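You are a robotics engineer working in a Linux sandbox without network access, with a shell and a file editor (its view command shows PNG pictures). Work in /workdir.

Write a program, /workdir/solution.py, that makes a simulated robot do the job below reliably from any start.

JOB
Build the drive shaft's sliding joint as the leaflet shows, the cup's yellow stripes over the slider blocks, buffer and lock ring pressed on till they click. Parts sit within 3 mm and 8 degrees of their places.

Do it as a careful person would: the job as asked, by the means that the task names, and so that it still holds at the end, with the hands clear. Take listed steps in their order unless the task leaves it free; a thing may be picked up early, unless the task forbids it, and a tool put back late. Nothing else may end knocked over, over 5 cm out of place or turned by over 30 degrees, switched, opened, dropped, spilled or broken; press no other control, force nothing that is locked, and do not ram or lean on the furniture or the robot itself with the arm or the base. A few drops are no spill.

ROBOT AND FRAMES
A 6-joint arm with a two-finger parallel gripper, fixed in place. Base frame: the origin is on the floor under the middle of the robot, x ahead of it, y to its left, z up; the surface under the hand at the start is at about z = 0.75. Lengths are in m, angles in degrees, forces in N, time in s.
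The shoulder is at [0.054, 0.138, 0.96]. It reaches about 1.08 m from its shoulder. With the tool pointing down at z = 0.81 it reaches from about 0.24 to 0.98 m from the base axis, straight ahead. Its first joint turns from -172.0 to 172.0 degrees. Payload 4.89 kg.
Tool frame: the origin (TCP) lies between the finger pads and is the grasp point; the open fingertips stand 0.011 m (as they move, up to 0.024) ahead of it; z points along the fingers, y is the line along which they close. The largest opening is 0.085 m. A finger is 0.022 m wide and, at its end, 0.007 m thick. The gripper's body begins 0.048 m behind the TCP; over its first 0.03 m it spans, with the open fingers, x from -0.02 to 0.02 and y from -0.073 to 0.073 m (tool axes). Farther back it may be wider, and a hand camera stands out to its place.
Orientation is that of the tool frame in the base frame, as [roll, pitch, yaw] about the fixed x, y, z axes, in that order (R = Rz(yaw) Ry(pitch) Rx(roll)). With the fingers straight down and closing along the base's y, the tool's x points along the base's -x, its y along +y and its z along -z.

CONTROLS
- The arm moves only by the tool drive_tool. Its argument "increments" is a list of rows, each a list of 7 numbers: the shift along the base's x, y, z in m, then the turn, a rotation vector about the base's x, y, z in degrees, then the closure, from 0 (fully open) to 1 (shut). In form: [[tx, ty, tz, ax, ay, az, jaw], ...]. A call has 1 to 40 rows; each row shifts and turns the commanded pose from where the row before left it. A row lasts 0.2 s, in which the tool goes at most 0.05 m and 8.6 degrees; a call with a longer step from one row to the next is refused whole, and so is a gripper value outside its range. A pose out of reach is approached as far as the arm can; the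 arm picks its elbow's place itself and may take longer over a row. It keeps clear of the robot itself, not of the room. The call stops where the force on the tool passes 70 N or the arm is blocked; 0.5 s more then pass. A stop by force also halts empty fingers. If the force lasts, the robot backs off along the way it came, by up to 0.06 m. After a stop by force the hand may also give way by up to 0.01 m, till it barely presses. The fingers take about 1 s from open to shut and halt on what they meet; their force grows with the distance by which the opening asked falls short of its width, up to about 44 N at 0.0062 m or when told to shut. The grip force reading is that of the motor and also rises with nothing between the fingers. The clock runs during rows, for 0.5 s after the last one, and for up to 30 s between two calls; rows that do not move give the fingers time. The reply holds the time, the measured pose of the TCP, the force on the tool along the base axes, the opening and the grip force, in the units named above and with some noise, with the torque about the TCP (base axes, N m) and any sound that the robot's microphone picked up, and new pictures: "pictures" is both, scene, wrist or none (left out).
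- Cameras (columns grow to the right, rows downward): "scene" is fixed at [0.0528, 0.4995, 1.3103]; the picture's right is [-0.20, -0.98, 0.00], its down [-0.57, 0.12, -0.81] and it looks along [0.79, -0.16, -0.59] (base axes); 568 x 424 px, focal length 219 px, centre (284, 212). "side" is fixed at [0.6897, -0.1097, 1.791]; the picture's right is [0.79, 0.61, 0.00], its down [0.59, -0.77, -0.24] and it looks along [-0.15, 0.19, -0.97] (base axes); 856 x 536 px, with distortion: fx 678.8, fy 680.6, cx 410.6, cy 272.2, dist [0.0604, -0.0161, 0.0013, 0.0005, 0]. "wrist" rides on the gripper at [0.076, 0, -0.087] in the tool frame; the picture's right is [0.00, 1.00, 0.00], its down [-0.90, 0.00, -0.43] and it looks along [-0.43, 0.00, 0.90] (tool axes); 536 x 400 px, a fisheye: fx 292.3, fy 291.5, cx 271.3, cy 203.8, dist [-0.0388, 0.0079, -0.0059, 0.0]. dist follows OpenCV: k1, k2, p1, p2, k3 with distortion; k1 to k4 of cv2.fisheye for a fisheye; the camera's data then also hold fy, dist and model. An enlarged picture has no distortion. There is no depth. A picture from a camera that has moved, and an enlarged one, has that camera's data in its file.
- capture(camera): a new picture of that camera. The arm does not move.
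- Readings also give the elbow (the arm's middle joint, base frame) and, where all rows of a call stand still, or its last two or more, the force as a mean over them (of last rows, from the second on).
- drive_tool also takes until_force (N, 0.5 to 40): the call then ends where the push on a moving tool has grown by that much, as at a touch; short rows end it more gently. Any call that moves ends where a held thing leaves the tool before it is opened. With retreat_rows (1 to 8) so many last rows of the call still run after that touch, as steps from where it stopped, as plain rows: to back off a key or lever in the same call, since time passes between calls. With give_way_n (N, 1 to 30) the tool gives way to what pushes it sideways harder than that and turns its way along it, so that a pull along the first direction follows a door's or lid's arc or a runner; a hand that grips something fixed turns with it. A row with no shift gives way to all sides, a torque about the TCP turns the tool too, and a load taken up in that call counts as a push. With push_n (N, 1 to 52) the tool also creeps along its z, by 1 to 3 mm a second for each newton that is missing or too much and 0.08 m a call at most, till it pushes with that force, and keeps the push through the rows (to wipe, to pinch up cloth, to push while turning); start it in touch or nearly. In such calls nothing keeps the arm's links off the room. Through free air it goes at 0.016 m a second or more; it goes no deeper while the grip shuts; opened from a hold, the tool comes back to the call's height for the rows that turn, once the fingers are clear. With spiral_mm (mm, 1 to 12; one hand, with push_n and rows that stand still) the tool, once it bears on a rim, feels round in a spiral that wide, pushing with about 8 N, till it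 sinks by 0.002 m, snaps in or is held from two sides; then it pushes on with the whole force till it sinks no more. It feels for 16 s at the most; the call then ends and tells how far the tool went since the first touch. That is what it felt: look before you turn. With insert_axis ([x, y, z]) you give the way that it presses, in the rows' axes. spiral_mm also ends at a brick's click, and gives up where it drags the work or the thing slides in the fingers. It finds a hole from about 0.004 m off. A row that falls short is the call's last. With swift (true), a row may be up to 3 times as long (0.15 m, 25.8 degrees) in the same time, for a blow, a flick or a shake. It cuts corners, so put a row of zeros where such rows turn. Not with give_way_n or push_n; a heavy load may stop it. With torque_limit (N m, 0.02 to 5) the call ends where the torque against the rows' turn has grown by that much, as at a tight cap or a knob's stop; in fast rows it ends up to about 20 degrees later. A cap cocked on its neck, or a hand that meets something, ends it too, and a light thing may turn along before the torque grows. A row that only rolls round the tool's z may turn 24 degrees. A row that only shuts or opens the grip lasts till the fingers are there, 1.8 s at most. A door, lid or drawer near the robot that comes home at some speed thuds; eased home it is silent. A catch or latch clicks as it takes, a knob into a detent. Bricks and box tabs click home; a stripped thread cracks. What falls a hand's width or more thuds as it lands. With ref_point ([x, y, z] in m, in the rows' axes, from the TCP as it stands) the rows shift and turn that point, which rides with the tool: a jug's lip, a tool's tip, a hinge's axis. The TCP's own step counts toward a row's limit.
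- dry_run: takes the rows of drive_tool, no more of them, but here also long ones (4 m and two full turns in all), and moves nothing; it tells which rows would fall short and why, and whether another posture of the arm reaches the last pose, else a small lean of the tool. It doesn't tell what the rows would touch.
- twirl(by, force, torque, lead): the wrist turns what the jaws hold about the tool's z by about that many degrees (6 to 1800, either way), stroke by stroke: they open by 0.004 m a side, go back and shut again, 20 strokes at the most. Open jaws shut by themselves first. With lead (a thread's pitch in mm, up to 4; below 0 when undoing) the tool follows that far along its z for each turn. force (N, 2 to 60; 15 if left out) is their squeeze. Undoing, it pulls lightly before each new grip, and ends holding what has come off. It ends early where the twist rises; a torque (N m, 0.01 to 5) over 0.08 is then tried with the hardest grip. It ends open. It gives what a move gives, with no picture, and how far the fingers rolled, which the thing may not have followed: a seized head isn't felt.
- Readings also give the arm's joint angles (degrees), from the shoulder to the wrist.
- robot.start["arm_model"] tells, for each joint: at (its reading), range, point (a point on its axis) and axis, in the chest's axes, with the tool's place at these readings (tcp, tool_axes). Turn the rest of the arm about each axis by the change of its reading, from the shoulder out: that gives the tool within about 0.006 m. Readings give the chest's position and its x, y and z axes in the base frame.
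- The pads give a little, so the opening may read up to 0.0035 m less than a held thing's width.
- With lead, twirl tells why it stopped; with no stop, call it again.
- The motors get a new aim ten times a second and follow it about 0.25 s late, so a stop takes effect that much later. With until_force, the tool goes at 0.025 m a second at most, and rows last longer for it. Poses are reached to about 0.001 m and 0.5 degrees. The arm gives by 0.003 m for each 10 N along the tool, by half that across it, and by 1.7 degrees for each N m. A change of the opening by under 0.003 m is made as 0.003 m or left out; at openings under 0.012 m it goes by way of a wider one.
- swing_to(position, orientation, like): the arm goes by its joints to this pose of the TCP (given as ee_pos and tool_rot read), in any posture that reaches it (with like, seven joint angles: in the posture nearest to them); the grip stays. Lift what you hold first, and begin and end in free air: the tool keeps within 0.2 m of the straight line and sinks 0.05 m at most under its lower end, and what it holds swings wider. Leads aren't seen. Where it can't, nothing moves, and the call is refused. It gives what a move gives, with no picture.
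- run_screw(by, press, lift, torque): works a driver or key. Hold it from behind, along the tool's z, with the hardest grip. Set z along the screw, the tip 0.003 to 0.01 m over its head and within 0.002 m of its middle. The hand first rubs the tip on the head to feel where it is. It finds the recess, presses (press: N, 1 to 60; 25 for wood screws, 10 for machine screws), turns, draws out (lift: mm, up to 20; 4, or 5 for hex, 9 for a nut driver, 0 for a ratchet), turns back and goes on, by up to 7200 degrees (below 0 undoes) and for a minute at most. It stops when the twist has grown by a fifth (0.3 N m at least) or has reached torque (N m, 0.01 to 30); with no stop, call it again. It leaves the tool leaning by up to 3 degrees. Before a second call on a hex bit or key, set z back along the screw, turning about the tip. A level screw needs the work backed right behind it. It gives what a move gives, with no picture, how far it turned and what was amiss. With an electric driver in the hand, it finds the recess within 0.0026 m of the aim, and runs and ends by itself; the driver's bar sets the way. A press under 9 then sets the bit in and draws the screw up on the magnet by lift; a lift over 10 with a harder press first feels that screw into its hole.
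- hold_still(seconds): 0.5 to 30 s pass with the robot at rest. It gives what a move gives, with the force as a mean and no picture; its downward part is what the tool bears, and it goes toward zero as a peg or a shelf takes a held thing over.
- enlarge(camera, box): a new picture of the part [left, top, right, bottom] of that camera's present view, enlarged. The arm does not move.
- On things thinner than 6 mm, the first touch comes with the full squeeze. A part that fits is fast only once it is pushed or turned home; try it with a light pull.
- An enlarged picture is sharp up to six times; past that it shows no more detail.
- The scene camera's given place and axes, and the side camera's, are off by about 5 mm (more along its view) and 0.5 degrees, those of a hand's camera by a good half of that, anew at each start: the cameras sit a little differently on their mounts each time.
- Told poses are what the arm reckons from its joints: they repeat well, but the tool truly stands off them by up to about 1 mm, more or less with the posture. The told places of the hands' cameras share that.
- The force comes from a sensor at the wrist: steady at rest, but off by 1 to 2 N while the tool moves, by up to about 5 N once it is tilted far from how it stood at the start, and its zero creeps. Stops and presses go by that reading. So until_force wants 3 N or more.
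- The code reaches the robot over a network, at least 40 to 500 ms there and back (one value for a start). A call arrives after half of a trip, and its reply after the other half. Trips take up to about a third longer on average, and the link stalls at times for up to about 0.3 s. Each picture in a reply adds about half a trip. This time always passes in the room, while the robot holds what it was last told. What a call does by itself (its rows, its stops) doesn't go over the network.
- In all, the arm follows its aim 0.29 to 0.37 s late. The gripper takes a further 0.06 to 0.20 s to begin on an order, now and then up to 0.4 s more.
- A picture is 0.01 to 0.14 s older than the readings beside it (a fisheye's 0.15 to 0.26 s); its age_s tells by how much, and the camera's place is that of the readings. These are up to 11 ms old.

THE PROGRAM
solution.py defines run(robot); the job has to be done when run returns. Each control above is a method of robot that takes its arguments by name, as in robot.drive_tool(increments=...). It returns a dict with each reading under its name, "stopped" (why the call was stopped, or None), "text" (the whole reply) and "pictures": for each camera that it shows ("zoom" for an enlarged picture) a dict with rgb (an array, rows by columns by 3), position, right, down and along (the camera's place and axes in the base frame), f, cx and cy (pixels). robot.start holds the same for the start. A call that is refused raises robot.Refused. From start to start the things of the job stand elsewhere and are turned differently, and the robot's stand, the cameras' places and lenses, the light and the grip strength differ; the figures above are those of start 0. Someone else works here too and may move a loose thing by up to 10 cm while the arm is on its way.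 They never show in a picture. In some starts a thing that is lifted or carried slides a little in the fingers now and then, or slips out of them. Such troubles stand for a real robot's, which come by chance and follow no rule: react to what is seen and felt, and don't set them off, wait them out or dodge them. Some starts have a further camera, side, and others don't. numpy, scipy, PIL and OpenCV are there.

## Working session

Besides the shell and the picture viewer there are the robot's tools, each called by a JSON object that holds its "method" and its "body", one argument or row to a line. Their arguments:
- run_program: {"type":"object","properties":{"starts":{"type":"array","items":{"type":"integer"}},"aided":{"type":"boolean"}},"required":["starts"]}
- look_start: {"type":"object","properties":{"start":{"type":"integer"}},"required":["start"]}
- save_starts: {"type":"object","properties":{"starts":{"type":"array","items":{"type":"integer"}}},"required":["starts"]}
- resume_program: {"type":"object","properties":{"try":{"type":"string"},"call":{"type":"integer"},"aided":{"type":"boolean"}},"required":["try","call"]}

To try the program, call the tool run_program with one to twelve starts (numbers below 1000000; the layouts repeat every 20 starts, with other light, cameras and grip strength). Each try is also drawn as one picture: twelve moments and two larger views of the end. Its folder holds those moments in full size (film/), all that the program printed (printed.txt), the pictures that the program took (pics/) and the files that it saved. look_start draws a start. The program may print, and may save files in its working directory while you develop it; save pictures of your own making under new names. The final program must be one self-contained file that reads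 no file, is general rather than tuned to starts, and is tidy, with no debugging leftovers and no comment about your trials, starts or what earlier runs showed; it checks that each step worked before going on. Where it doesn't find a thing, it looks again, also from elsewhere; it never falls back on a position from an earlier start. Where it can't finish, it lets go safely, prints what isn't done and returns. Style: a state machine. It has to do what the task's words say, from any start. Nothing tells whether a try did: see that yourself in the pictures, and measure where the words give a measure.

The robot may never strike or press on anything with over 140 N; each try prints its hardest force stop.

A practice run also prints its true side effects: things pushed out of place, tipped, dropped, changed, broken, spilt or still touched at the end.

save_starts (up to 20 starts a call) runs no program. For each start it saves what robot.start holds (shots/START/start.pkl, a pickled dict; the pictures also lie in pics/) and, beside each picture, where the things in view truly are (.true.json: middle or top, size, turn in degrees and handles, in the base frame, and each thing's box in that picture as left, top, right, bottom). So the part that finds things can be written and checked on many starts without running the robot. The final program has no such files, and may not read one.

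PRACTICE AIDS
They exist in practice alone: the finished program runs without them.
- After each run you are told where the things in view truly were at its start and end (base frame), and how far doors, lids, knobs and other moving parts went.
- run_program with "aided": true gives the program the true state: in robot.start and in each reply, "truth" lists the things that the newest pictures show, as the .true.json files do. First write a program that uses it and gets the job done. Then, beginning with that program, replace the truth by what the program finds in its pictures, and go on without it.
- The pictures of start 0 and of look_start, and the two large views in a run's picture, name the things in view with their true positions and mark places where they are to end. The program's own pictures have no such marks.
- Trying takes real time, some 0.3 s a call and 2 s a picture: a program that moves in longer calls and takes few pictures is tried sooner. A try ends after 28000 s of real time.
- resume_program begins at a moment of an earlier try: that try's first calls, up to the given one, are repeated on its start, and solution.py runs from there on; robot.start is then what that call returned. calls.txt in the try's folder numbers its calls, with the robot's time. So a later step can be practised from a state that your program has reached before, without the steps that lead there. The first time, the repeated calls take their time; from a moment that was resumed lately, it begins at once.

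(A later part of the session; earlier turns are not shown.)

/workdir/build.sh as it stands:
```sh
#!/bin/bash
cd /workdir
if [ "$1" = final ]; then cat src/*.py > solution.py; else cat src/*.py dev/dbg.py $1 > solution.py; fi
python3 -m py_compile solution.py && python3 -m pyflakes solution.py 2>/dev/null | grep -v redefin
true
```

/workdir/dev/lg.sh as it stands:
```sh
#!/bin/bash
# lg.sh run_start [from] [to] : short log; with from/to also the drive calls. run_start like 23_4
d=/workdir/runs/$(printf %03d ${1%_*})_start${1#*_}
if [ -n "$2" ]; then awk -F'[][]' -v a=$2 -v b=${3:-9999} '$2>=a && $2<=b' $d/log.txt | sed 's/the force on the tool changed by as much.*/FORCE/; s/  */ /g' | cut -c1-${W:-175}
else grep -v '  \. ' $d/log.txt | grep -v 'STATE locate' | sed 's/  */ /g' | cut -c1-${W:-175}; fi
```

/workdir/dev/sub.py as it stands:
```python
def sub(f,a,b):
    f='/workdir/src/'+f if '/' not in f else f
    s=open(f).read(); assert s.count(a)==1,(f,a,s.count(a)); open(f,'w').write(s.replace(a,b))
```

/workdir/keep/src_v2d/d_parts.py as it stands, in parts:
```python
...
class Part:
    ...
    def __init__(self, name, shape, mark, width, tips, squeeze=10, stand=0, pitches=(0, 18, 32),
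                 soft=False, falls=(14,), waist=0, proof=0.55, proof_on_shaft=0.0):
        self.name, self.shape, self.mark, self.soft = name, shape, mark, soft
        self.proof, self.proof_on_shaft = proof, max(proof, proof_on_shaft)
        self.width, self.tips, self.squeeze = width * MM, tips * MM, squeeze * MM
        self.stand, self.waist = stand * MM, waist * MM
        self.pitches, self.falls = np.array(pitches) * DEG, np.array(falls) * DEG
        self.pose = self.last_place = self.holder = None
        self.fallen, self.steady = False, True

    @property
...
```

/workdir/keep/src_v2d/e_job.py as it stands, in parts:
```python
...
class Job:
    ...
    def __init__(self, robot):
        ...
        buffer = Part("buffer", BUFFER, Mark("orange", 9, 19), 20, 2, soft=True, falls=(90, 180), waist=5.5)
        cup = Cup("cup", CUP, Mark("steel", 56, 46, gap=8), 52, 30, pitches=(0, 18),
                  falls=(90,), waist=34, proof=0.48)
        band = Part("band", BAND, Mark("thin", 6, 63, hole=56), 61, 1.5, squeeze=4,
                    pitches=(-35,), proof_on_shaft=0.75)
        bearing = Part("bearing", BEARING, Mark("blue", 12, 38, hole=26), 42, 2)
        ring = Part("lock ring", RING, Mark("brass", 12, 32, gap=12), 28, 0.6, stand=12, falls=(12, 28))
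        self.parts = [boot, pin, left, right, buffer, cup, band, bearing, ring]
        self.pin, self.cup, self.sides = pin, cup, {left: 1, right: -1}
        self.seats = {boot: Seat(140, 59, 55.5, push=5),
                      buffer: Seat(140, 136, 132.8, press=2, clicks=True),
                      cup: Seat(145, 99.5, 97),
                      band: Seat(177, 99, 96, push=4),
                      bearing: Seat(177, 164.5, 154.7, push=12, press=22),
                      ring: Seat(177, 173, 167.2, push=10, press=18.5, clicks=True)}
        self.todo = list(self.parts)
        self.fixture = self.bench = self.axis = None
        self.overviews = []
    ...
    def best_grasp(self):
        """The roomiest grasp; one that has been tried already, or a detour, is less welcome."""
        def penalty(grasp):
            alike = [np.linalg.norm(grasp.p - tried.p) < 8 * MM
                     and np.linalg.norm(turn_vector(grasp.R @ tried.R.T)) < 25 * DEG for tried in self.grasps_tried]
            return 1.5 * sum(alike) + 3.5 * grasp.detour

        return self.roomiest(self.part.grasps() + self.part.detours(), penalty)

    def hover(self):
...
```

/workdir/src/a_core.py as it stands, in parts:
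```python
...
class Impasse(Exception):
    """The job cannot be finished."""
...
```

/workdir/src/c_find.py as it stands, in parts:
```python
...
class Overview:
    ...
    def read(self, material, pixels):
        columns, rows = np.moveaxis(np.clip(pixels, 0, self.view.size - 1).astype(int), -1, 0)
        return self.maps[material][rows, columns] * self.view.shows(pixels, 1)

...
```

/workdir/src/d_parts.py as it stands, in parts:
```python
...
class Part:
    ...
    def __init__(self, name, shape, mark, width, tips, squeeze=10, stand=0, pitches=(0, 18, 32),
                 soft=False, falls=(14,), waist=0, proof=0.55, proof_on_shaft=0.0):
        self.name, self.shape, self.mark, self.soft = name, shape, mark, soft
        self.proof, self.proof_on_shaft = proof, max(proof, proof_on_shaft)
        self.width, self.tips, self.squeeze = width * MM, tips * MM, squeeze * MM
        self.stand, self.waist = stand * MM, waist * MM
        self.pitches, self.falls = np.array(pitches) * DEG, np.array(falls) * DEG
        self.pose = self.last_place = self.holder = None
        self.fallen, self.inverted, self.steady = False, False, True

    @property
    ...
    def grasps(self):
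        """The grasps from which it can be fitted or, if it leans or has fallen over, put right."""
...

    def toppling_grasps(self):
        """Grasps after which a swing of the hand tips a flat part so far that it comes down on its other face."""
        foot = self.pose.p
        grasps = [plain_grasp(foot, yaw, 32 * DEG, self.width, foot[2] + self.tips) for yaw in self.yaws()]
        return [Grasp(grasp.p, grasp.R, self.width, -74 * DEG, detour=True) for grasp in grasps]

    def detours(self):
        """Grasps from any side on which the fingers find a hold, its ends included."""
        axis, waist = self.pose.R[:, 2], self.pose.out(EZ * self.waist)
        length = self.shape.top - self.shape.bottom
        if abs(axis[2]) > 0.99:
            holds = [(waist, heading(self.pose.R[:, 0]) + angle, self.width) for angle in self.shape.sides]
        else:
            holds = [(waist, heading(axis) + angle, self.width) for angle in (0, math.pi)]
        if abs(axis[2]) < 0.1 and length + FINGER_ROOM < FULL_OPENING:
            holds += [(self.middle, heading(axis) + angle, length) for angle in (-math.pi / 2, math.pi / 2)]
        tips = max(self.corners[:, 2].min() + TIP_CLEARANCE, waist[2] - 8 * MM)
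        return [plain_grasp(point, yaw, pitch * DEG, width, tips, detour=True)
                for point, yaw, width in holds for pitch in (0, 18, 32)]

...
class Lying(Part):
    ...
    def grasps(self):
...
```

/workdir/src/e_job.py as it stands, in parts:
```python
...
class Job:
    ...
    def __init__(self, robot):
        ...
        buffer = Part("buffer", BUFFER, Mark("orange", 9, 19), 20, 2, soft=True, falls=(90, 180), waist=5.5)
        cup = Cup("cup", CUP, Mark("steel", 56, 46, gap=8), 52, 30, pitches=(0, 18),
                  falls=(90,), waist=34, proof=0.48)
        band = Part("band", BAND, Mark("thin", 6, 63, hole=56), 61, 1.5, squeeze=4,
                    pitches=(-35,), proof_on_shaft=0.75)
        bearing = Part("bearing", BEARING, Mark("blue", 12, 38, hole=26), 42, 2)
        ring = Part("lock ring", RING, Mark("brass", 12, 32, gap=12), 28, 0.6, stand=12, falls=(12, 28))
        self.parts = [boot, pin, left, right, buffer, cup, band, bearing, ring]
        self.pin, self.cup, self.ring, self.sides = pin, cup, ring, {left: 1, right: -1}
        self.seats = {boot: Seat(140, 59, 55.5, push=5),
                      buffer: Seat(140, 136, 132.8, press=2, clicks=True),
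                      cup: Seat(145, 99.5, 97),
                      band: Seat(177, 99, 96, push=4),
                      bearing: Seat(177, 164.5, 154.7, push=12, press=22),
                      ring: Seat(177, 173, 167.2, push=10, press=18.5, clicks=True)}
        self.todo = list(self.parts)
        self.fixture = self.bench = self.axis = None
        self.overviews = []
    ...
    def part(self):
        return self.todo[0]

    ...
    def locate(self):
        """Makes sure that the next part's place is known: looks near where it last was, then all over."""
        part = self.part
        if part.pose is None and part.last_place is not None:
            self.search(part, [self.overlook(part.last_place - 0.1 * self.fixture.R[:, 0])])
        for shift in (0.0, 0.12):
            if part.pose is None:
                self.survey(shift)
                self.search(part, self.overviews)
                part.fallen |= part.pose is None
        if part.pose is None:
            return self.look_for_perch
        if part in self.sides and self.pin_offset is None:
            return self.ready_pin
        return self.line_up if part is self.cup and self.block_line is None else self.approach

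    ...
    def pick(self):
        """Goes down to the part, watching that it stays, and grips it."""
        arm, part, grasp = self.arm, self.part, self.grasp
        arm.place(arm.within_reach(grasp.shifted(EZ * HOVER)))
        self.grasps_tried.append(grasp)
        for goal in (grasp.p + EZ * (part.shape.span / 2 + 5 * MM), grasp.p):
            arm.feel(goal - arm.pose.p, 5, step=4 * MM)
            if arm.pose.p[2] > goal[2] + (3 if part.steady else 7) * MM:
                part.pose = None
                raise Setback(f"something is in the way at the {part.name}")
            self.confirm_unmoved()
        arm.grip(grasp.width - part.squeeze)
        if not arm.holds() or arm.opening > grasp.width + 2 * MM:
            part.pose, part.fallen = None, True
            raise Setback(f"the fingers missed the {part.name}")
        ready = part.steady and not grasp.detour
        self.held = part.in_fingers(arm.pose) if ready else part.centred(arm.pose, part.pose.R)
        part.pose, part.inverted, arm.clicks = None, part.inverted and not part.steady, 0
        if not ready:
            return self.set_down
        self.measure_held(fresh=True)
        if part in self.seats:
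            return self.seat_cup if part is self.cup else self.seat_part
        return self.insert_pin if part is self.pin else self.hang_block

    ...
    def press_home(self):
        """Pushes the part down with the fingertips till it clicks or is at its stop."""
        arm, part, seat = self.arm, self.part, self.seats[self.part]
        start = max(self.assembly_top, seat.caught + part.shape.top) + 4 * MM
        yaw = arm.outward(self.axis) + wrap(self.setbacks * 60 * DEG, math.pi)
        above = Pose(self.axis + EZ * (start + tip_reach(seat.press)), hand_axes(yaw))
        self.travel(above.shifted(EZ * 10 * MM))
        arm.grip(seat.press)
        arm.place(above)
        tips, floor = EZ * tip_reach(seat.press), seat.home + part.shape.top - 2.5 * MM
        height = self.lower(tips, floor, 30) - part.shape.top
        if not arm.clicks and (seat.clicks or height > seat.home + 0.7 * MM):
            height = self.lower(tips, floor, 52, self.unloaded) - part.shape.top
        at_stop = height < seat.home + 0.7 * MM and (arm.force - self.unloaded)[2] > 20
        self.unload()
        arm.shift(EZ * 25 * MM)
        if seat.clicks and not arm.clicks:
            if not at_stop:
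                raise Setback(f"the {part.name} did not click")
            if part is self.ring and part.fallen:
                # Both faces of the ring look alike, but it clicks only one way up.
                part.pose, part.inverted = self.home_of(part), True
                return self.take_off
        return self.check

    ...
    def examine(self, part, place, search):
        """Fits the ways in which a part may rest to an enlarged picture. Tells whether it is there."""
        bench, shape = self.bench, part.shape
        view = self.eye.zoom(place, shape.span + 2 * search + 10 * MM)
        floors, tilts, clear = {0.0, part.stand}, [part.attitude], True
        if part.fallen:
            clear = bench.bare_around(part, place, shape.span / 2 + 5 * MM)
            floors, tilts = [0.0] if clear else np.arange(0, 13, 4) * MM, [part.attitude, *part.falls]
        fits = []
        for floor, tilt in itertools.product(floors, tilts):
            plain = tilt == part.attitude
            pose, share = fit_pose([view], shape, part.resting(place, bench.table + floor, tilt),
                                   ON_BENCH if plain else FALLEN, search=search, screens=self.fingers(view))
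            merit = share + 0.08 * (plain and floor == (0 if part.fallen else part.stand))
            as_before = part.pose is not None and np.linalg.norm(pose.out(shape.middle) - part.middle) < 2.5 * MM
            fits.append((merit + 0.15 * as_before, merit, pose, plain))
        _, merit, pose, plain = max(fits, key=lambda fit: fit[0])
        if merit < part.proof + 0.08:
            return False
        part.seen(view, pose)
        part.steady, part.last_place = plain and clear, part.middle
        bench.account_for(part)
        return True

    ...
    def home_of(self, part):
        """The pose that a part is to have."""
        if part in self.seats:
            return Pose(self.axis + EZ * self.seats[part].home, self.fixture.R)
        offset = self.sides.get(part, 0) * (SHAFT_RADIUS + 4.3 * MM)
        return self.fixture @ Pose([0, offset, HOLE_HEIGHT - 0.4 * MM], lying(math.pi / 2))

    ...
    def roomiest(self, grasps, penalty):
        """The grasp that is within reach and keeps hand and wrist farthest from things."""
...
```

{"method": "resume_program", "body": {
  "try": "043_start72",
  "call": 735,
  "aided": true
}}

```text
start 72: the program ran to its end; ended at 1664 s after 111 calls; force stops 1, the hardest at 73 N; side effects: none; picture: runs/045_start72/film.png
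truly, at the start (base frame, m): rubber boot middle [0.546, 0.06, 0.775], turned 97.0 degrees; cross pin middle [0.68, 0.307, 0.765], turned -89.0 degrees; slider block middle [0.852, 0.292, 0.758], turned 75.0 degrees; slider block middle [0.816, 0.141, 0.758], turned -83.0 degrees; striped drive cup middle [0.737, 0.174, 0.79], turned -103.0 degrees; boot band middle [0.639, -0.028, 0.754], turned -85.0 degrees; stub bearing middle [0.859, 0.06, 0.756], turned -154.0 degrees; end buffer middle [0.861, 0.173, 0.756], turned 81.0 degrees; lock ring middle [0.785, -0.25, 0.764], turned -90.0 degrees
truly, at the end (base frame, m): rubber boot middle [0.73, 0.03, 0.83], turned 86.0 degrees; striped drive cup middle [0.73, 0.03, 0.887], turned -86.0 degrees; boot band middle [0.73, 0.029, 0.851], turned -74.0 degrees; stub bearing middle [0.73, 0.03, 0.911], turned 100.0 degrees; lock ring middle [0.6, 0.091, 0.764], turned -30.0 degrees; amber lens middle [0.655, 0.525, 0.776], turned -90.0 degrees; red lens middle [0.755, 0.525, 0.776], turned -90.0 degrees; white lens middle [0.675, 0.618, 0.776], turned -90.0 degrees
Stopped: the lock ring was not found. Not fitted: lock ring.
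```

```bash
cd /workdir && W=200 dev/lg.sh 45_72 735 900 | grep -v ' fit .* q 0\.[0-5]' | sed 's/stops so far: [0-9], the hardest at [0-9]* N//' | awk '/set_down|STATE|TROUBLE|fit|passed/' | head -60
```

```text
[736] STATE take_off lock ring t1390 cpu0
[737] STATE pick lock ring t1394 cpu0
[744] STATE set_down lock ring t1407 cpu0
[745] . follow<travel<set_down [-131.9 -11.6 39.4] [-179.6, 18.6, 179.9] F [ 0.8 -0.6 1.3] w28.1 g34 !! 
[746] . rest<advance<set_down [-131.9 -11.5 39.4] [-179.6, 18.6, 179.9] F [ 0.7 -0.7 1.4] w28.1 g34 !! 
[747] . feel<advance<set_down [-131.7 -11.4 26.7] [-179.6, 18.6, 179.9] F [ 0.6 -0.1 2.3] w28.1 g34 !!  | stopped in row 9: FORCE
[748] . shift<advance<set_down [-131.7 -11.4 26.6] [-179.5, 18.6, 179.9] F [ 0.6 -0.4 4.1] w28.1 g34 !! 
[749] . shift<advance<set_down [-131.7 -11.4 26.6] [-179.4, 18.7, 179.9] F [-0. 0. 8.7] w28.1 g34 !! 
[750] . shift<unload<let_go<set_down [-131.6 -11.5 26.6] [-179.5, 18.6, 179.9] F [ 0.8 -0.6 4.2] w28.1 g34 !! 
[751] . grip<let_go<set_down [-131.5 -11.5 25.9] [-179.5, 18.6, 179.9] F [ 0.8 -0.5 1.9] w37.0 g0 !! 
[752] . shift<back_off<let_go<set_down [-131.8 -11.5 75.4] [-179.5, 18.6, 179.9] F [ 0.5 -0.3 1.1] w37.0 g0 !! 
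[752] STATE locate lock ring t1425 cpu0
[756] fit o001_ring_exam q 0.91 p [598.7 18.3 751.9] moved [ 0.7 -0.5 -0. ] rot [-0. -0. 0.] err [0.7, 0.3, -0.1] yaw -21 tilt 180
[756] fit o002_ring_exam q 0.93 p [598. 18.2 753.8] moved [ 0.4 -0.7 -1. ] rot [ 9.3 -6.4 99.3] err [-0.0, 0.2, 1.8] yaw -21 tilt 180
[756] fit o003_ring_exam q 0.64 p [595.8 18.2 757.7] moved [-0.4 -0.6 -0.7] rot [ 8.1 -3. 173.8] err [-2.2, 0.2, 5.7] yaw -21 tilt 180
[756] STATE approach lock ring t1432 cpu1
[758] fit o004_ring_exam q 0.87 p [598.9 18.3 751.6] moved [ 0.2 0. -0.3] rot [0. 0. 0.] err [0.9, 0.3, -0.4] yaw -21 tilt 180
[758] STATE pick lock ring t1438 cpu2
[761] fit o007_ring_conf q 0.94 p [599.5 18.2 751.6] moved [ 0.6 -0.1 -0.1] rot [ 0. 0. -0.] err [1.5, 0.2, -0.4] yaw -21 tilt 180
[763] fit o008_ring_conf q 0.94 p [599.3 18.3 751.8] moved [ 0.4 -0.1 0.2] rot [-0. -0. 0.] err [1.3, 0.3, -0.2] yaw -21 tilt 180
[764] STATE set_down lock ring t1447 cpu2
[765] . follow<travel<set_down [-143.2 37.4 50. ] [-178.5, -73.5, 58.9] F [4.3 0.3 2.8] w27.7 g31 !! 
[766] . follow<travel<set_down [-143.3 37.7 34.8] [-178.5, -73.5, 58.9] F [3.8 0.7 2.9] w27.7 g31 !! 
[767] . rest<advance<set_down [-143.3 37.7 34.8] [-178.5, -73.5, 58.9] F [3.7 0.7 3. ] w27.7 g31 !! 
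[768] . feel<advance<set_down [-143.5 37.1 26.5] [-179.2, -73.1, 59.5] F [3. 0.2 3.5] w27.7 g31 !!  | stopped in row 6: FORCE
[769] . shift<advance<set_down [-143.6 37. 26.4] [-179.8, -73.0, 60.1] F [4. 1.5 6.6] w27.7 g31 !! 
[770] . shift<advance<set_down [-143.7 37. 25.7] [179.9, -72.6, 60.2] F [4.7 3.4 9.6] w27.7 g32 !! 
[771] . shift<unload<let_go<set_down [-143.5 37.9 26.4] [-179.5, -73.1, 59.7] F [3.4 0.4 5.3] w27.7 g30 !! 
[772] . grip<let_go<set_down [-143.2 38. 26.8] [-178.3, -73.3, 58.5] F [ 2.9 -0.4 4.9] w36.3 g0 !! 
[773] . shift<back_off<let_go<set_down [-143.2 38.6 76. ] [-178.0, -73.7, 58.3] F [3.9 0.4 2.8] w36.3 g0 !! 
[773] STATE locate lock ring t1469 cpu2
[845] STATE look_for_perch lock ring t1659 cpu48
[845] TROUBLE Impasse the lock ring was not found
[845] STATE give_up lock ring t1659 cpu48
```

```bash
cd /workdir && cat > /tmp/e2.py <<'E'
exec(open('/workdir/dev/sub.py').read())
f='d_parts.py'
sub(f,'''        self.fallen, self.inverted, self.steady = False, False, True
''','''        self.fallen, self.steady = False, True
''')
s=open('/workdir/src/d_parts.py').read()
a=s.index('    def toppling_grasps'); b=s.index('    def detours')
open('/workdir/src/d_parts.py','w').write(s[:a]+s[b:])
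f='e_job.py'
sub(f,'''        part.pose, part.inverted, arm.clicks = None, part.inverted and not part.steady, 0
''','''        part.pose, arm.clicks = None, 0
''')
sub(f,'''            if part is self.ring and part.fallen:
                # Both faces of the ring look alike, but it clicks only one way up.
                part.pose, part.inverted = self.home_of(part), True
                return self.take_off
''','''            if part.fallen:
                raise Impasse(f"the {part.name} is at its stop but did not click; it may be upside down")
''')
sub(f,'''        part = self.part
        return self.roomiest(part.toppling_grasps() if part.inverted and part.steady
                             else part.grasps() + part.detours(), penalty)
''','''        return self.roomiest(self.part.grasps() + self.part.detours(), penalty)
''')
sub(f,'''        self.pin, self.cup, self.ring, self.sides = pin, cup, ring, {left: 1, right: -1}
''','''        self.pin, self.cup, self.sides = pin, cup, {left: 1, right: -1}
''')
E
python3 /tmp/e2.py; grep -n 'inverted\|self.ring' src/*.py; sed -n '/def press_home/,/def insert_pin/p' src/e_job.py; grep -h -B1 -A12 'STATE press_home buffer' runs/03[3-8]*/log.txt | grep -c 'STATE press_home'; grep -h 'STATE press_home' runs/03[3-8]*/log.txt | awk '{print $4,$5}' | sed 's/ t[0-9]*//' | sort | uniq -c
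```

```text
    def press_home(self):
        """Pushes the part down with the fingertips till it clicks or is at its stop."""
        arm, part, seat = self.arm, self.part, self.seats[self.part]
        start = max(self.assembly_top, seat.caught + part.shape.top) + 4 * MM
        yaw = arm.outward(self.axis) + wrap(self.setbacks * 60 * DEG, math.pi)
        above = Pose(self.axis + EZ * (start + tip_reach(seat.press)), hand_axes(yaw))
        self.travel(above.shifted(EZ * 10 * MM))
        arm.grip(seat.press)
        arm.place(above)
        tips, floor = EZ * tip_reach(seat.press), seat.home + part.shape.top - 2.5 * MM
        height = self.lower(tips, floor, 30) - part.shape.top
        if not arm.clicks and (seat.clicks or height > seat.home + 0.7 * MM):
            height = self.lower(tips, floor, 52, self.unloaded) - part.shape.top
        at_stop = height < seat.home + 0.7 * MM and (arm.force - self.unloaded)[2] > 20
        self.unload()
        arm.shift(EZ * 25 * MM)
        if seat.clicks and not arm.clicks:
            if not at_stop:
                raise Setback(f"the {part.name} did not click")
            if part.fallen:
                raise Impasse(f"the {part.name} is at its stop but did not click; it may be upside down")
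        return self.check

    def insert_pin(self):
42
     38 bearing
     42 buffer
     37 lock ring
```

```bash
cd /workdir && ./build.sh && cp -r src keep/src_v2f
```

```text
(no output)
```

{"method": "run_program", "body": {
  "starts": [41,100,101,102,103,104,105,106,107,108,109,110],
  "aided": true
}}

```text
start 41: the program ran to its end; ended at 1031 s after 560 calls; force stops 0; side effects: none; picture: runs/046_start41/film.png
truly, at the start (base frame, m): rubber boot middle [0.784, 0.519, 0.775], turned -80.0 degrees; cross pin middle [0.531, 0.455, 0.765], turned -90.0 degrees; slider block middle [0.527, 0.314, 0.758], turned -121.0 degrees; slider block middle [0.411, 0.442, 0.758], turned 44.0 degrees; striped drive cup middle [0.439, 0.187, 0.79], turned 29.0 degrees; boot band middle [0.697, 0.394, 0.754], turned -112.0 degrees; stub bearing middle [0.374, 0.042, 0.756], turned -79.0 degrees; end buffer middle [0.401, 0.305, 0.756], turned -132.0 degrees; lock ring middle [0.635, -0.1, 0.764], turned -90.0 degrees
truly, at the end (base frame, m): rubber boot middle [0.58, 0.18, 0.83], turned -120.0 degrees; cross pin middle [0.58, 0.18, 0.871], turned 92.0 degrees; slider block middle [0.58, 0.196, 0.87], turned 90.0 degrees; slider block middle [0.581, 0.164, 0.87], turned 91.0 degrees; striped drive cup middle [0.58, 0.18, 0.887], turned -88.0 degrees; boot band middle [0.58, 0.18, 0.851], turned 168.0 degrees; stub bearing middle [0.581, 0.18, 0.911], turned -90.0 degrees; end buffer middle [0.58, 0.18, 0.889], turned -169.0 degrees; lock ring middle [0.58, 0.18, 0.919], turned -81.0 degrees; drive shaft leaflet middle [0.869, 0.18, 0.883], turned -90.0 degrees
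The sliding joint is assembled.

start 100: the program ran to its end; ended at 858 s after 429 calls; force stops 0; side effects: none; picture: runs/046_start100/film.png
truly, at the start (base frame, m): rubber boot middle [0.375, 0.139, 0.775], turned 18.0 degrees; cross pin middle [0.529, 0.357, 0.765], turned -89.0 degrees; slider block middle [0.638, 0.255, 0.758], turned 17.0 degrees; slider block middle [0.74, 0.083, 0.758], turned -155.0 degrees; striped drive cup middle [0.591, -0.082, 0.79], turned 2.0 degrees; boot band middle [0.645, 0.4, 0.754], turned -159.0 degrees; stub bearing middle [0.461, 0.02, 0.756], turned 88.0 degrees; end buffer middle [0.7, 0.197, 0.756], turned -51.0 degrees; lock ring middle [0.635, -0.2, 0.764], turned -90.0 degrees; drive shaft leaflet middle [0.869, 0.08, 0.883], turned -90.0 degrees
truly, at the end (base frame, m): rubber boot middle [0.58, 0.08, 0.83], turned -3.0 degrees; cross pin middle [0.58, 0.08, 0.871], turned 92.0 degrees; slider block middle [0.58, 0.096, 0.87], turned -90.0 degrees; slider block middle [0.581, 0.064, 0.87], turned -90.0 degrees; striped drive cup middle [0.581, 0.08, 0.887], turned 92.0 degrees; boot band middle [0.58, 0.08, 0.851], turned 171.0 degrees; stub bearing middle [0.581, 0.08, 0.911], turned 88.0 degrees; end buffer middle [0.58, 0.08, 0.889], turned -76.0 degrees; lock ring middle [0.581, 0.08, 0.919], turned 59.0 degrees; drive shaft leaflet middle [0.869, 0.08, 0.883], turned -90.0 degrees
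The sliding joint is assembled.

start 101: the program ran to its end; ended at 892 s after 458 calls; force stops 0; side effects: none; picture: runs/046_start101/film.png
truly, at the start (base frame, m): rubber boot middle [0.784, 0.519, 0.775], turned -80.0 degrees; cross pin middle [0.531, 0.455, 0.765], turned -90.0 degrees; slider block middle [0.527, 0.314, 0.758], turned -121.0 degrees; slider block middle [0.411, 0.442, 0.758], turned 44.0 degrees; striped drive cup middle [0.439, 0.187, 0.79], turned 29.0 degrees; boot band middle [0.697, 0.394, 0.754], turned -112.0 degrees; stub bearing middle [0.374, 0.042, 0.756], turned -79.0 degrees; end buffer middle [0.401, 0.305, 0.756], turned -132.0 degrees; lock ring middle [0.635, -0.1, 0.764], turned -90.0 degrees; amber lens middle [0.505, 0.675, 0.776], turned -90.0 degrees
truly, at the end (base frame, m): rubber boot middle [0.58, 0.18, 0.83], turned -115.0 degrees; cross pin middle [0.58, 0.18, 0.871], turned 92.0 degrees; slider block middle [0.579, 0.196, 0.87], turned 92.0 degrees; slider block middle [0.581, 0.164, 0.87], turned 90.0 degrees; striped drive cup middle [0.58, 0.18, 0.887], turned -87.0 degrees; boot band middle [0.58, 0.18, 0.851], turned 168.0 degrees; stub bearing middle [0.58, 0.18, 0.911], turned -89.0 degrees; end buffer middle [0.58, 0.18, 0.889], turned -170.0 degrees; lock ring middle [0.58, 0.18, 0.919], turned -80.0 degrees; drive shaft leaflet middle [0.869, 0.18, 0.883], turned -90.0 degrees
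The sliding joint is assembled.

start 102: the program ran to its end; ended at 789 s after 390 calls; force stops 0; side effects: none; picture: runs/046_start102/film.png
truly, at the start (base frame, m): rubber boot middle [0.775, -0.15, 0.775], turned 131.0 degrees; cross pin middle [0.662, -0.231, 0.765], turned -135.0 degrees; slider block middle [0.555, -0.393, 0.758], turned -109.0 degrees; slider block middle [0.533, -0.362, 0.758], turned -170.0 degrees; striped drive cup middle [0.684, -0.407, 0.79], turned -89.0 degrees; boot band middle [0.792, -0.274, 0.754], turned 172.0 degrees; stub bearing middle [0.566, -0.526, 0.756], turned 145.0 degrees; end buffer middle [0.452, -0.556, 0.756], turned 22.0 degrees; lock ring middle [0.343, -0.697, 0.764], turned -135.0 degrees; amber lens middle [0.799, -0.057, 0.776], turned -135.0 degrees; red lens middle [0.87, -0.127, 0.776], turned -135.0 degrees; white lens middle [0.879, -0.005, 0.776], turned -135.0 degrees
truly, at the end (base frame, m): rubber boot middle [0.502, -0.46, 0.83], turned 56.0 degrees; cross pin middle [0.502, -0.46, 0.871], turned 47.0 degrees; slider block middle [0.491, -0.472, 0.87], turned 45.0 degrees; slider block middle [0.513, -0.448, 0.87], turned -135.0 degrees; striped drive cup middle [0.502, -0.46, 0.887], turned -133.0 degrees; boot band middle [0.502, -0.459, 0.851], turned 107.0 degrees; stub bearing middle [0.502, -0.46, 0.911], turned 100.0 degrees; end buffer middle [0.502, -0.46, 0.889], turned 34.0 degrees; lock ring middle [0.502, -0.46, 0.919], turned -110.0 degrees; drive shaft leaflet middle [0.622, -0.705, 0.883], turned -135.0 degrees
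The sliding joint is assembled.

start 103: the program ran to its end; ended at 839 s after 396 calls; force stops 0; side effects: none; picture: runs/046_start103/film.png
truly, at the start (base frame, m): rubber boot middle [0.53, 0.218, 0.775], turned 101.0 degrees; cross pin middle [0.531, 0.305, 0.765], turned -90.0 degrees; slider block middle [0.613, 0.144, 0.758], turned -23.0 degrees; slider block middle [0.662, 0.307, 0.758], turned 27.0 degrees; striped drive cup middle [0.662, -0.319, 0.79], turned 86.0 degrees; boot band middle [0.442, 0.333, 0.754], turned -5.0 degrees; stub bearing middle [0.647, -0.07, 0.756], turned 98.0 degrees; end buffer middle [0.514, -0.318, 0.756], turned 135.0 degrees; lock ring middle [0.635, -0.25, 0.764], turned -90.0 degrees
truly, at the end (base frame, m): rubber boot middle [0.58, 0.03, 0.83], turned 81.0 degrees; cross pin middle [0.58, 0.03, 0.871], turned 92.0 degrees; slider block middle [0.581, 0.014, 0.87], turned 90.0 degrees; slider block middle [0.58, 0.046, 0.87], turned -90.0 degrees; striped drive cup middle [0.58, 0.03, 0.887], turned 92.0 degrees; boot band middle [0.58, 0.03, 0.851], turned -45.0 degrees; stub bearing middle [0.58, 0.03, 0.911], turned 107.0 degrees; lock ring middle [0.58, 0.03, 0.919], turned -71.0 degrees; drive shaft leaflet middle [0.809, -0.004, 0.883], turned -93.0 degrees
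The sliding joint is assembled.

start 104: the program ran to its end; ended at 850 s after 411 calls; force stops 0; side effects: none; picture: runs/046_start104/film.png
truly, at the start (base frame, m): rubber boot middle [0.709, 0.029, 0.775], turned 100.0 degrees; cross pin middle [0.531, 0.305, 0.765], turned -90.0 degrees; slider block middle [0.436, 0.222, 0.758], turned -79.0 degrees; slider block middle [0.334, 0.281, 0.758], turned -5.0 degrees; striped drive cup middle [0.59, -0.379, 0.79], turned 169.0 degrees; boot band middle [0.581, 0.169, 0.754], turned 142.0 degrees; stub bearing middle [0.516, -0.126, 0.756], turned 160.0 degrees; end buffer middle [0.488, 0.044, 0.756], turned -90.0 degrees; lock ring middle [0.635, -0.25, 0.764], turned -90.0 degrees
truly, at the end (base frame, m): rubber boot middle [0.58, 0.03, 0.83], turned 70.0 degrees; cross pin middle [0.58, 0.03, 0.871], turned 92.0 degrees; slider block middle [0.579, 0.046, 0.87], turned 90.0 degrees; slider block middle [0.581, 0.014, 0.87], turned 90.0 degrees; striped drive cup middle [0.58, 0.03, 0.887], turned -88.0 degrees; boot band middle [0.579, 0.03, 0.851], turned 122.0 degrees; stub bearing middle [0.58, 0.029, 0.911], turned 180.0 degrees; end buffer middle [0.58, 0.03, 0.889], turned -101.0 degrees; lock ring middle [0.58, 0.03, 0.919], turned -70.0 degrees; drive shaft leaflet middle [0.866, 0.036, 0.883], turned -91.0 degrees
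The sliding joint is assembled.

start 105: the program ran to its end; ended at 1245 s after 599 calls; force stops 0; side effects: none; picture: runs/046_start105/film.png
truly, at the start (base frame, m): rubber boot middle [0.842, 0.36, 0.775], turned -29.0 degrees; cross pin middle [0.681, 0.255, 0.765], turned -90.0 degrees; slider block middle [0.836, 0.187, 0.758], turned 116.0 degrees; slider block middle [0.617, 0.027, 0.758], turned 93.0 degrees; striped drive cup middle [0.639, -0.151, 0.79], turned 58.0 degrees; boot band middle [0.846, -0.038, 0.754], turned 33.0 degrees; stub bearing middle [0.651, -0.233, 0.756], turned 67.0 degrees; end buffer middle [0.881, -0.194, 0.756], turned -150.0 degrees; lock ring middle [0.785, -0.3, 0.764], turned -90.0 degrees; amber lens middle [0.655, 0.475, 0.776], turned -90.0 degrees
truly, at the end (base frame, m): rubber boot middle [0.73, -0.021, 0.83], turned -50.0 degrees; cross pin middle [0.73, -0.02, 0.871], turned -90.0 degrees; slider block middle [0.73, -0.004, 0.87], turned 90.0 degrees; slider block middle [0.73, -0.036, 0.87], turned 91.0 degrees; striped drive cup middle [0.73, -0.021, 0.887], turned -89.0 degrees; boot band middle [0.73, -0.021, 0.851], turned 123.0 degrees; stub bearing middle [0.73, -0.021, 0.911], turned 87.0 degrees; end buffer middle [0.73, -0.02, 0.889], turned -145.0 degrees; lock ring middle [0.73, -0.021, 0.919], turned -70.0 degrees; drive shaft leaflet middle [1.019, -0.02, 0.883], turned -90.0 degrees
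The sliding joint is assembled.

start 106: the program ran to its end; ended at 829 s after 403 calls; force stops 0; side effects: none; picture: runs/046_start106/film.png
truly, at the start (base frame, m): rubber boot middle [0.591, 0.279, 0.775], turned -124.0 degrees; cross pin middle [0.531, 0.405, 0.765], turned -90.0 degrees; slider block middle [0.657, 0.443, 0.758], turned -148.0 degrees; slider block middle [0.703, 0.533, 0.758], turned -73.0 degrees; striped drive cup middle [0.39, -0.207, 0.79], turned -167.0 degrees; boot band middle [0.626, -0.031, 0.754], turned -41.0 degrees; stub bearing middle [0.418, 0.006, 0.756], turned 51.0 degrees; end buffer middle [0.479, -0.086, 0.756], turned 13.0 degrees; lock ring middle [0.635, -0.15, 0.764], turned -90.0 degrees; amber lens middle [0.505, 0.625, 0.776], turned -90.0 degrees
truly, at the end (base frame, m): rubber boot middle [0.58, 0.13, 0.83], turned -154.0 degrees; cross pin middle [0.58, 0.13, 0.871], turned 92.0 degrees; slider block middle [0.579, 0.146, 0.87], turned 90.0 degrees; slider block middle [0.581, 0.114, 0.87], turned -90.0 degrees; striped drive cup middle [0.58, 0.129, 0.887], turned -88.0 degrees; boot band middle [0.58, 0.129, 0.851], turned -41.0 degrees; stub bearing middle [0.58, 0.129, 0.911], turned 52.0 degrees; end buffer middle [0.58, 0.13, 0.889], turned 24.0 degrees; lock ring middle [0.58, 0.129, 0.919], turned -80.0 degrees; drive shaft leaflet middle [0.861, 0.203, 0.883], turned -90.0 degrees
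The sliding joint is assembled.

start 107: the program ran to its end; ended at 817 s after 413 calls; force stops 0; side effects: none; picture: runs/046_start107/film.png
truly, at the start (base frame, m): rubber boot middle [0.572, 0.188, 0.775], turned 92.0 degrees; cross pin middle [0.531, 0.305, 0.765], turned -90.0 degrees; slider block middle [0.668, 0.048, 0.758], turned -25.0 degrees; slider block middle [0.619, 0.264, 0.758], turned -176.0 degrees; striped drive cup middle [0.312, -0.101, 0.79], turned 60.0 degrees; boot band middle [0.415, 0.037, 0.754], turned 67.0 degrees; stub bearing middle [0.633, -0.158, 0.756], turned -95.0 degrees; end buffer middle [0.626, -0.078, 0.756], turned -31.0 degrees; lock ring middle [0.635, -0.25, 0.764], turned -90.0 degrees; drive shaft leaflet middle [0.866, -0.08, 0.883], turned -91.0 degrees
truly, at the end (base frame, m): rubber boot middle [0.58, 0.03, 0.83], turned 72.0 degrees; cross pin middle [0.58, 0.03, 0.871], turned 92.0 degrees; slider block middle [0.579, 0.046, 0.87], turned -89.0 degrees; slider block middle [0.581, 0.014, 0.87], turned -89.0 degrees; striped drive cup middle [0.58, 0.03, 0.887], turned -88.0 degrees; boot band middle [0.58, 0.03, 0.851], turned 37.0 degrees; stub bearing middle [0.58, 0.03, 0.911], turned -76.0 degrees; end buffer middle [0.58, 0.03, 0.889], turned -18.0 degrees; lock ring middle [0.58, 0.03, 0.919], turned -70.0 degrees; drive shaft leaflet middle [0.866, -0.08, 0.883], turned -91.0 degrees
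The sliding joint is assembled.

start 108: the program ran to its end; ended at 841 s after 435 calls; force stops 0; side effects: none; picture: runs/046_start108/film.png
truly, at the start (base frame, m): rubber boot middle [0.51, 0.235, 0.775], turned 167.0 degrees; cross pin middle [0.631, 0.405, 0.765], turned -90.0 degrees; slider block middle [0.559, 0.121, 0.758], turned -160.0 degrees; slider block middle [0.713, 0.34, 0.758], turned -177.0 degrees; striped drive cup middle [0.762, 0.025, 0.79], turned 117.0 degrees; boot band middle [0.769, 0.233, 0.754], turned 124.0 degrees; stub bearing middle [0.58, 0.018, 0.756], turned -100.0 degrees; end buffer middle [0.67, 0.226, 0.756], turned 3.0 degrees; lock ring middle [0.735, -0.15, 0.764], turned -90.0 degrees
truly, at the end (base frame, m): rubber boot middle [0.68, 0.13, 0.83], turned 137.0 degrees; cross pin middle [0.68, 0.13, 0.871], turned 92.0 degrees; slider block middle [0.68, 0.146, 0.87], turned 90.0 degrees; slider block middle [0.681, 0.114, 0.87], turned -89.0 degrees; striped drive cup middle [0.681, 0.13, 0.887], turned 92.0 degrees; boot band middle [0.68, 0.13, 0.851], turned 14.0 degrees; stub bearing middle [0.681, 0.13, 0.911], turned -100.0 degrees; end buffer middle [0.68, 0.13, 0.889], turned 62.0 degrees; lock ring middle [0.681, 0.13, 0.919], turned -80.0 degrees; drive shaft leaflet middle [0.951, 0.17, 0.883], turned -86.0 degrees
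The sliding joint is assembled.

start 109: the program ran to its end; ended at 816 s after 435 calls; force stops 0; side effects: none; picture: runs/046_start109/film.png
truly, at the start (base frame, m): rubber boot middle [0.451, 0.065, 0.775], turned 178.0 degrees; cross pin middle [0.531, 0.305, 0.765], turned -90.0 degrees; slider block middle [0.609, 0.119, 0.758], turned -39.0 degrees; slider block middle [0.661, 0.341, 0.758], turned -148.0 degrees; striped drive cup middle [0.7, 0.048, 0.79], turned 52.0 degrees; boot band middle [0.715, 0.204, 0.754], turned -170.0 degrees; stub bearing middle [0.511, -0.111, 0.756], turned 173.0 degrees; end buffer middle [0.663, -0.127, 0.756], turned 38.0 degrees; lock ring middle [0.635, -0.25, 0.764], turned -90.0 degrees
truly, at the end (base frame, m): rubber boot middle [0.58, 0.031, 0.83], turned 170.0 degrees; cross pin middle [0.58, 0.03, 0.871], turned 92.0 degrees; slider block middle [0.581, 0.014, 0.87], turned 90.0 degrees; slider block middle [0.58, 0.046, 0.87], turned 90.0 degrees; striped drive cup middle [0.58, 0.031, 0.887], turned 92.0 degrees; boot band middle [0.58, 0.031, 0.851], turned 58.0 degrees; stub bearing middle [0.58, 0.031, 0.911], turned -177.0 degrees; end buffer middle [0.58, 0.03, 0.889], turned 48.0 degrees; lock ring middle [0.58, 0.031, 0.919], turned -70.0 degrees; drive shaft leaflet middle [0.869, 0.03, 0.883], turned -90.0 degrees
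The sliding joint is assembled.

start 110: the program ran to its end; ended at 907 s after 433 calls; force stops 0; side effects: none; picture: runs/046_start110/film.png
truly, at the start (base frame, m): rubber boot middle [0.692, 0.129, 0.775], turned -174.0 degrees; cross pin middle [0.531, 0.355, 0.765], turned -90.0 degrees; slider block middle [0.65, 0.201, 0.758], turned -38.0 degrees; slider block middle [0.593, 0.358, 0.758], turned 74.0 degrees; striped drive cup middle [0.605, -0.063, 0.79], turned 9.0 degrees; boot band middle [0.697, 0.443, 0.754], turned 111.0 degrees; stub bearing middle [0.547, 0.238, 0.756], turned 57.0 degrees; end buffer middle [0.676, -0.057, 0.756], turned 165.0 degrees; lock ring middle [0.635, -0.2, 0.764], turned -90.0 degrees
truly, at the end (base frame, m): rubber boot middle [0.58, 0.08, 0.83], turned -173.0 degrees; cross pin middle [0.58, 0.08, 0.871], turned 92.0 degrees; slider block middle [0.58, 0.096, 0.87], turned -90.0 degrees; slider block middle [0.58, 0.064, 0.87], turned 90.0 degrees; striped drive cup middle [0.58, 0.079, 0.887], turned 91.0 degrees; boot band middle [0.579, 0.08, 0.851], turned 41.0 degrees; stub bearing middle [0.579, 0.079, 0.911], turned 27.0 degrees; end buffer middle [0.58, 0.08, 0.889], turned 174.0 degrees; lock ring middle [0.579, 0.079, 0.919], turned -74.0 degrees; drive shaft leaflet middle [0.86, 0.073, 0.883], turned -88.0 degrees
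The sliding joint is assembled.
```

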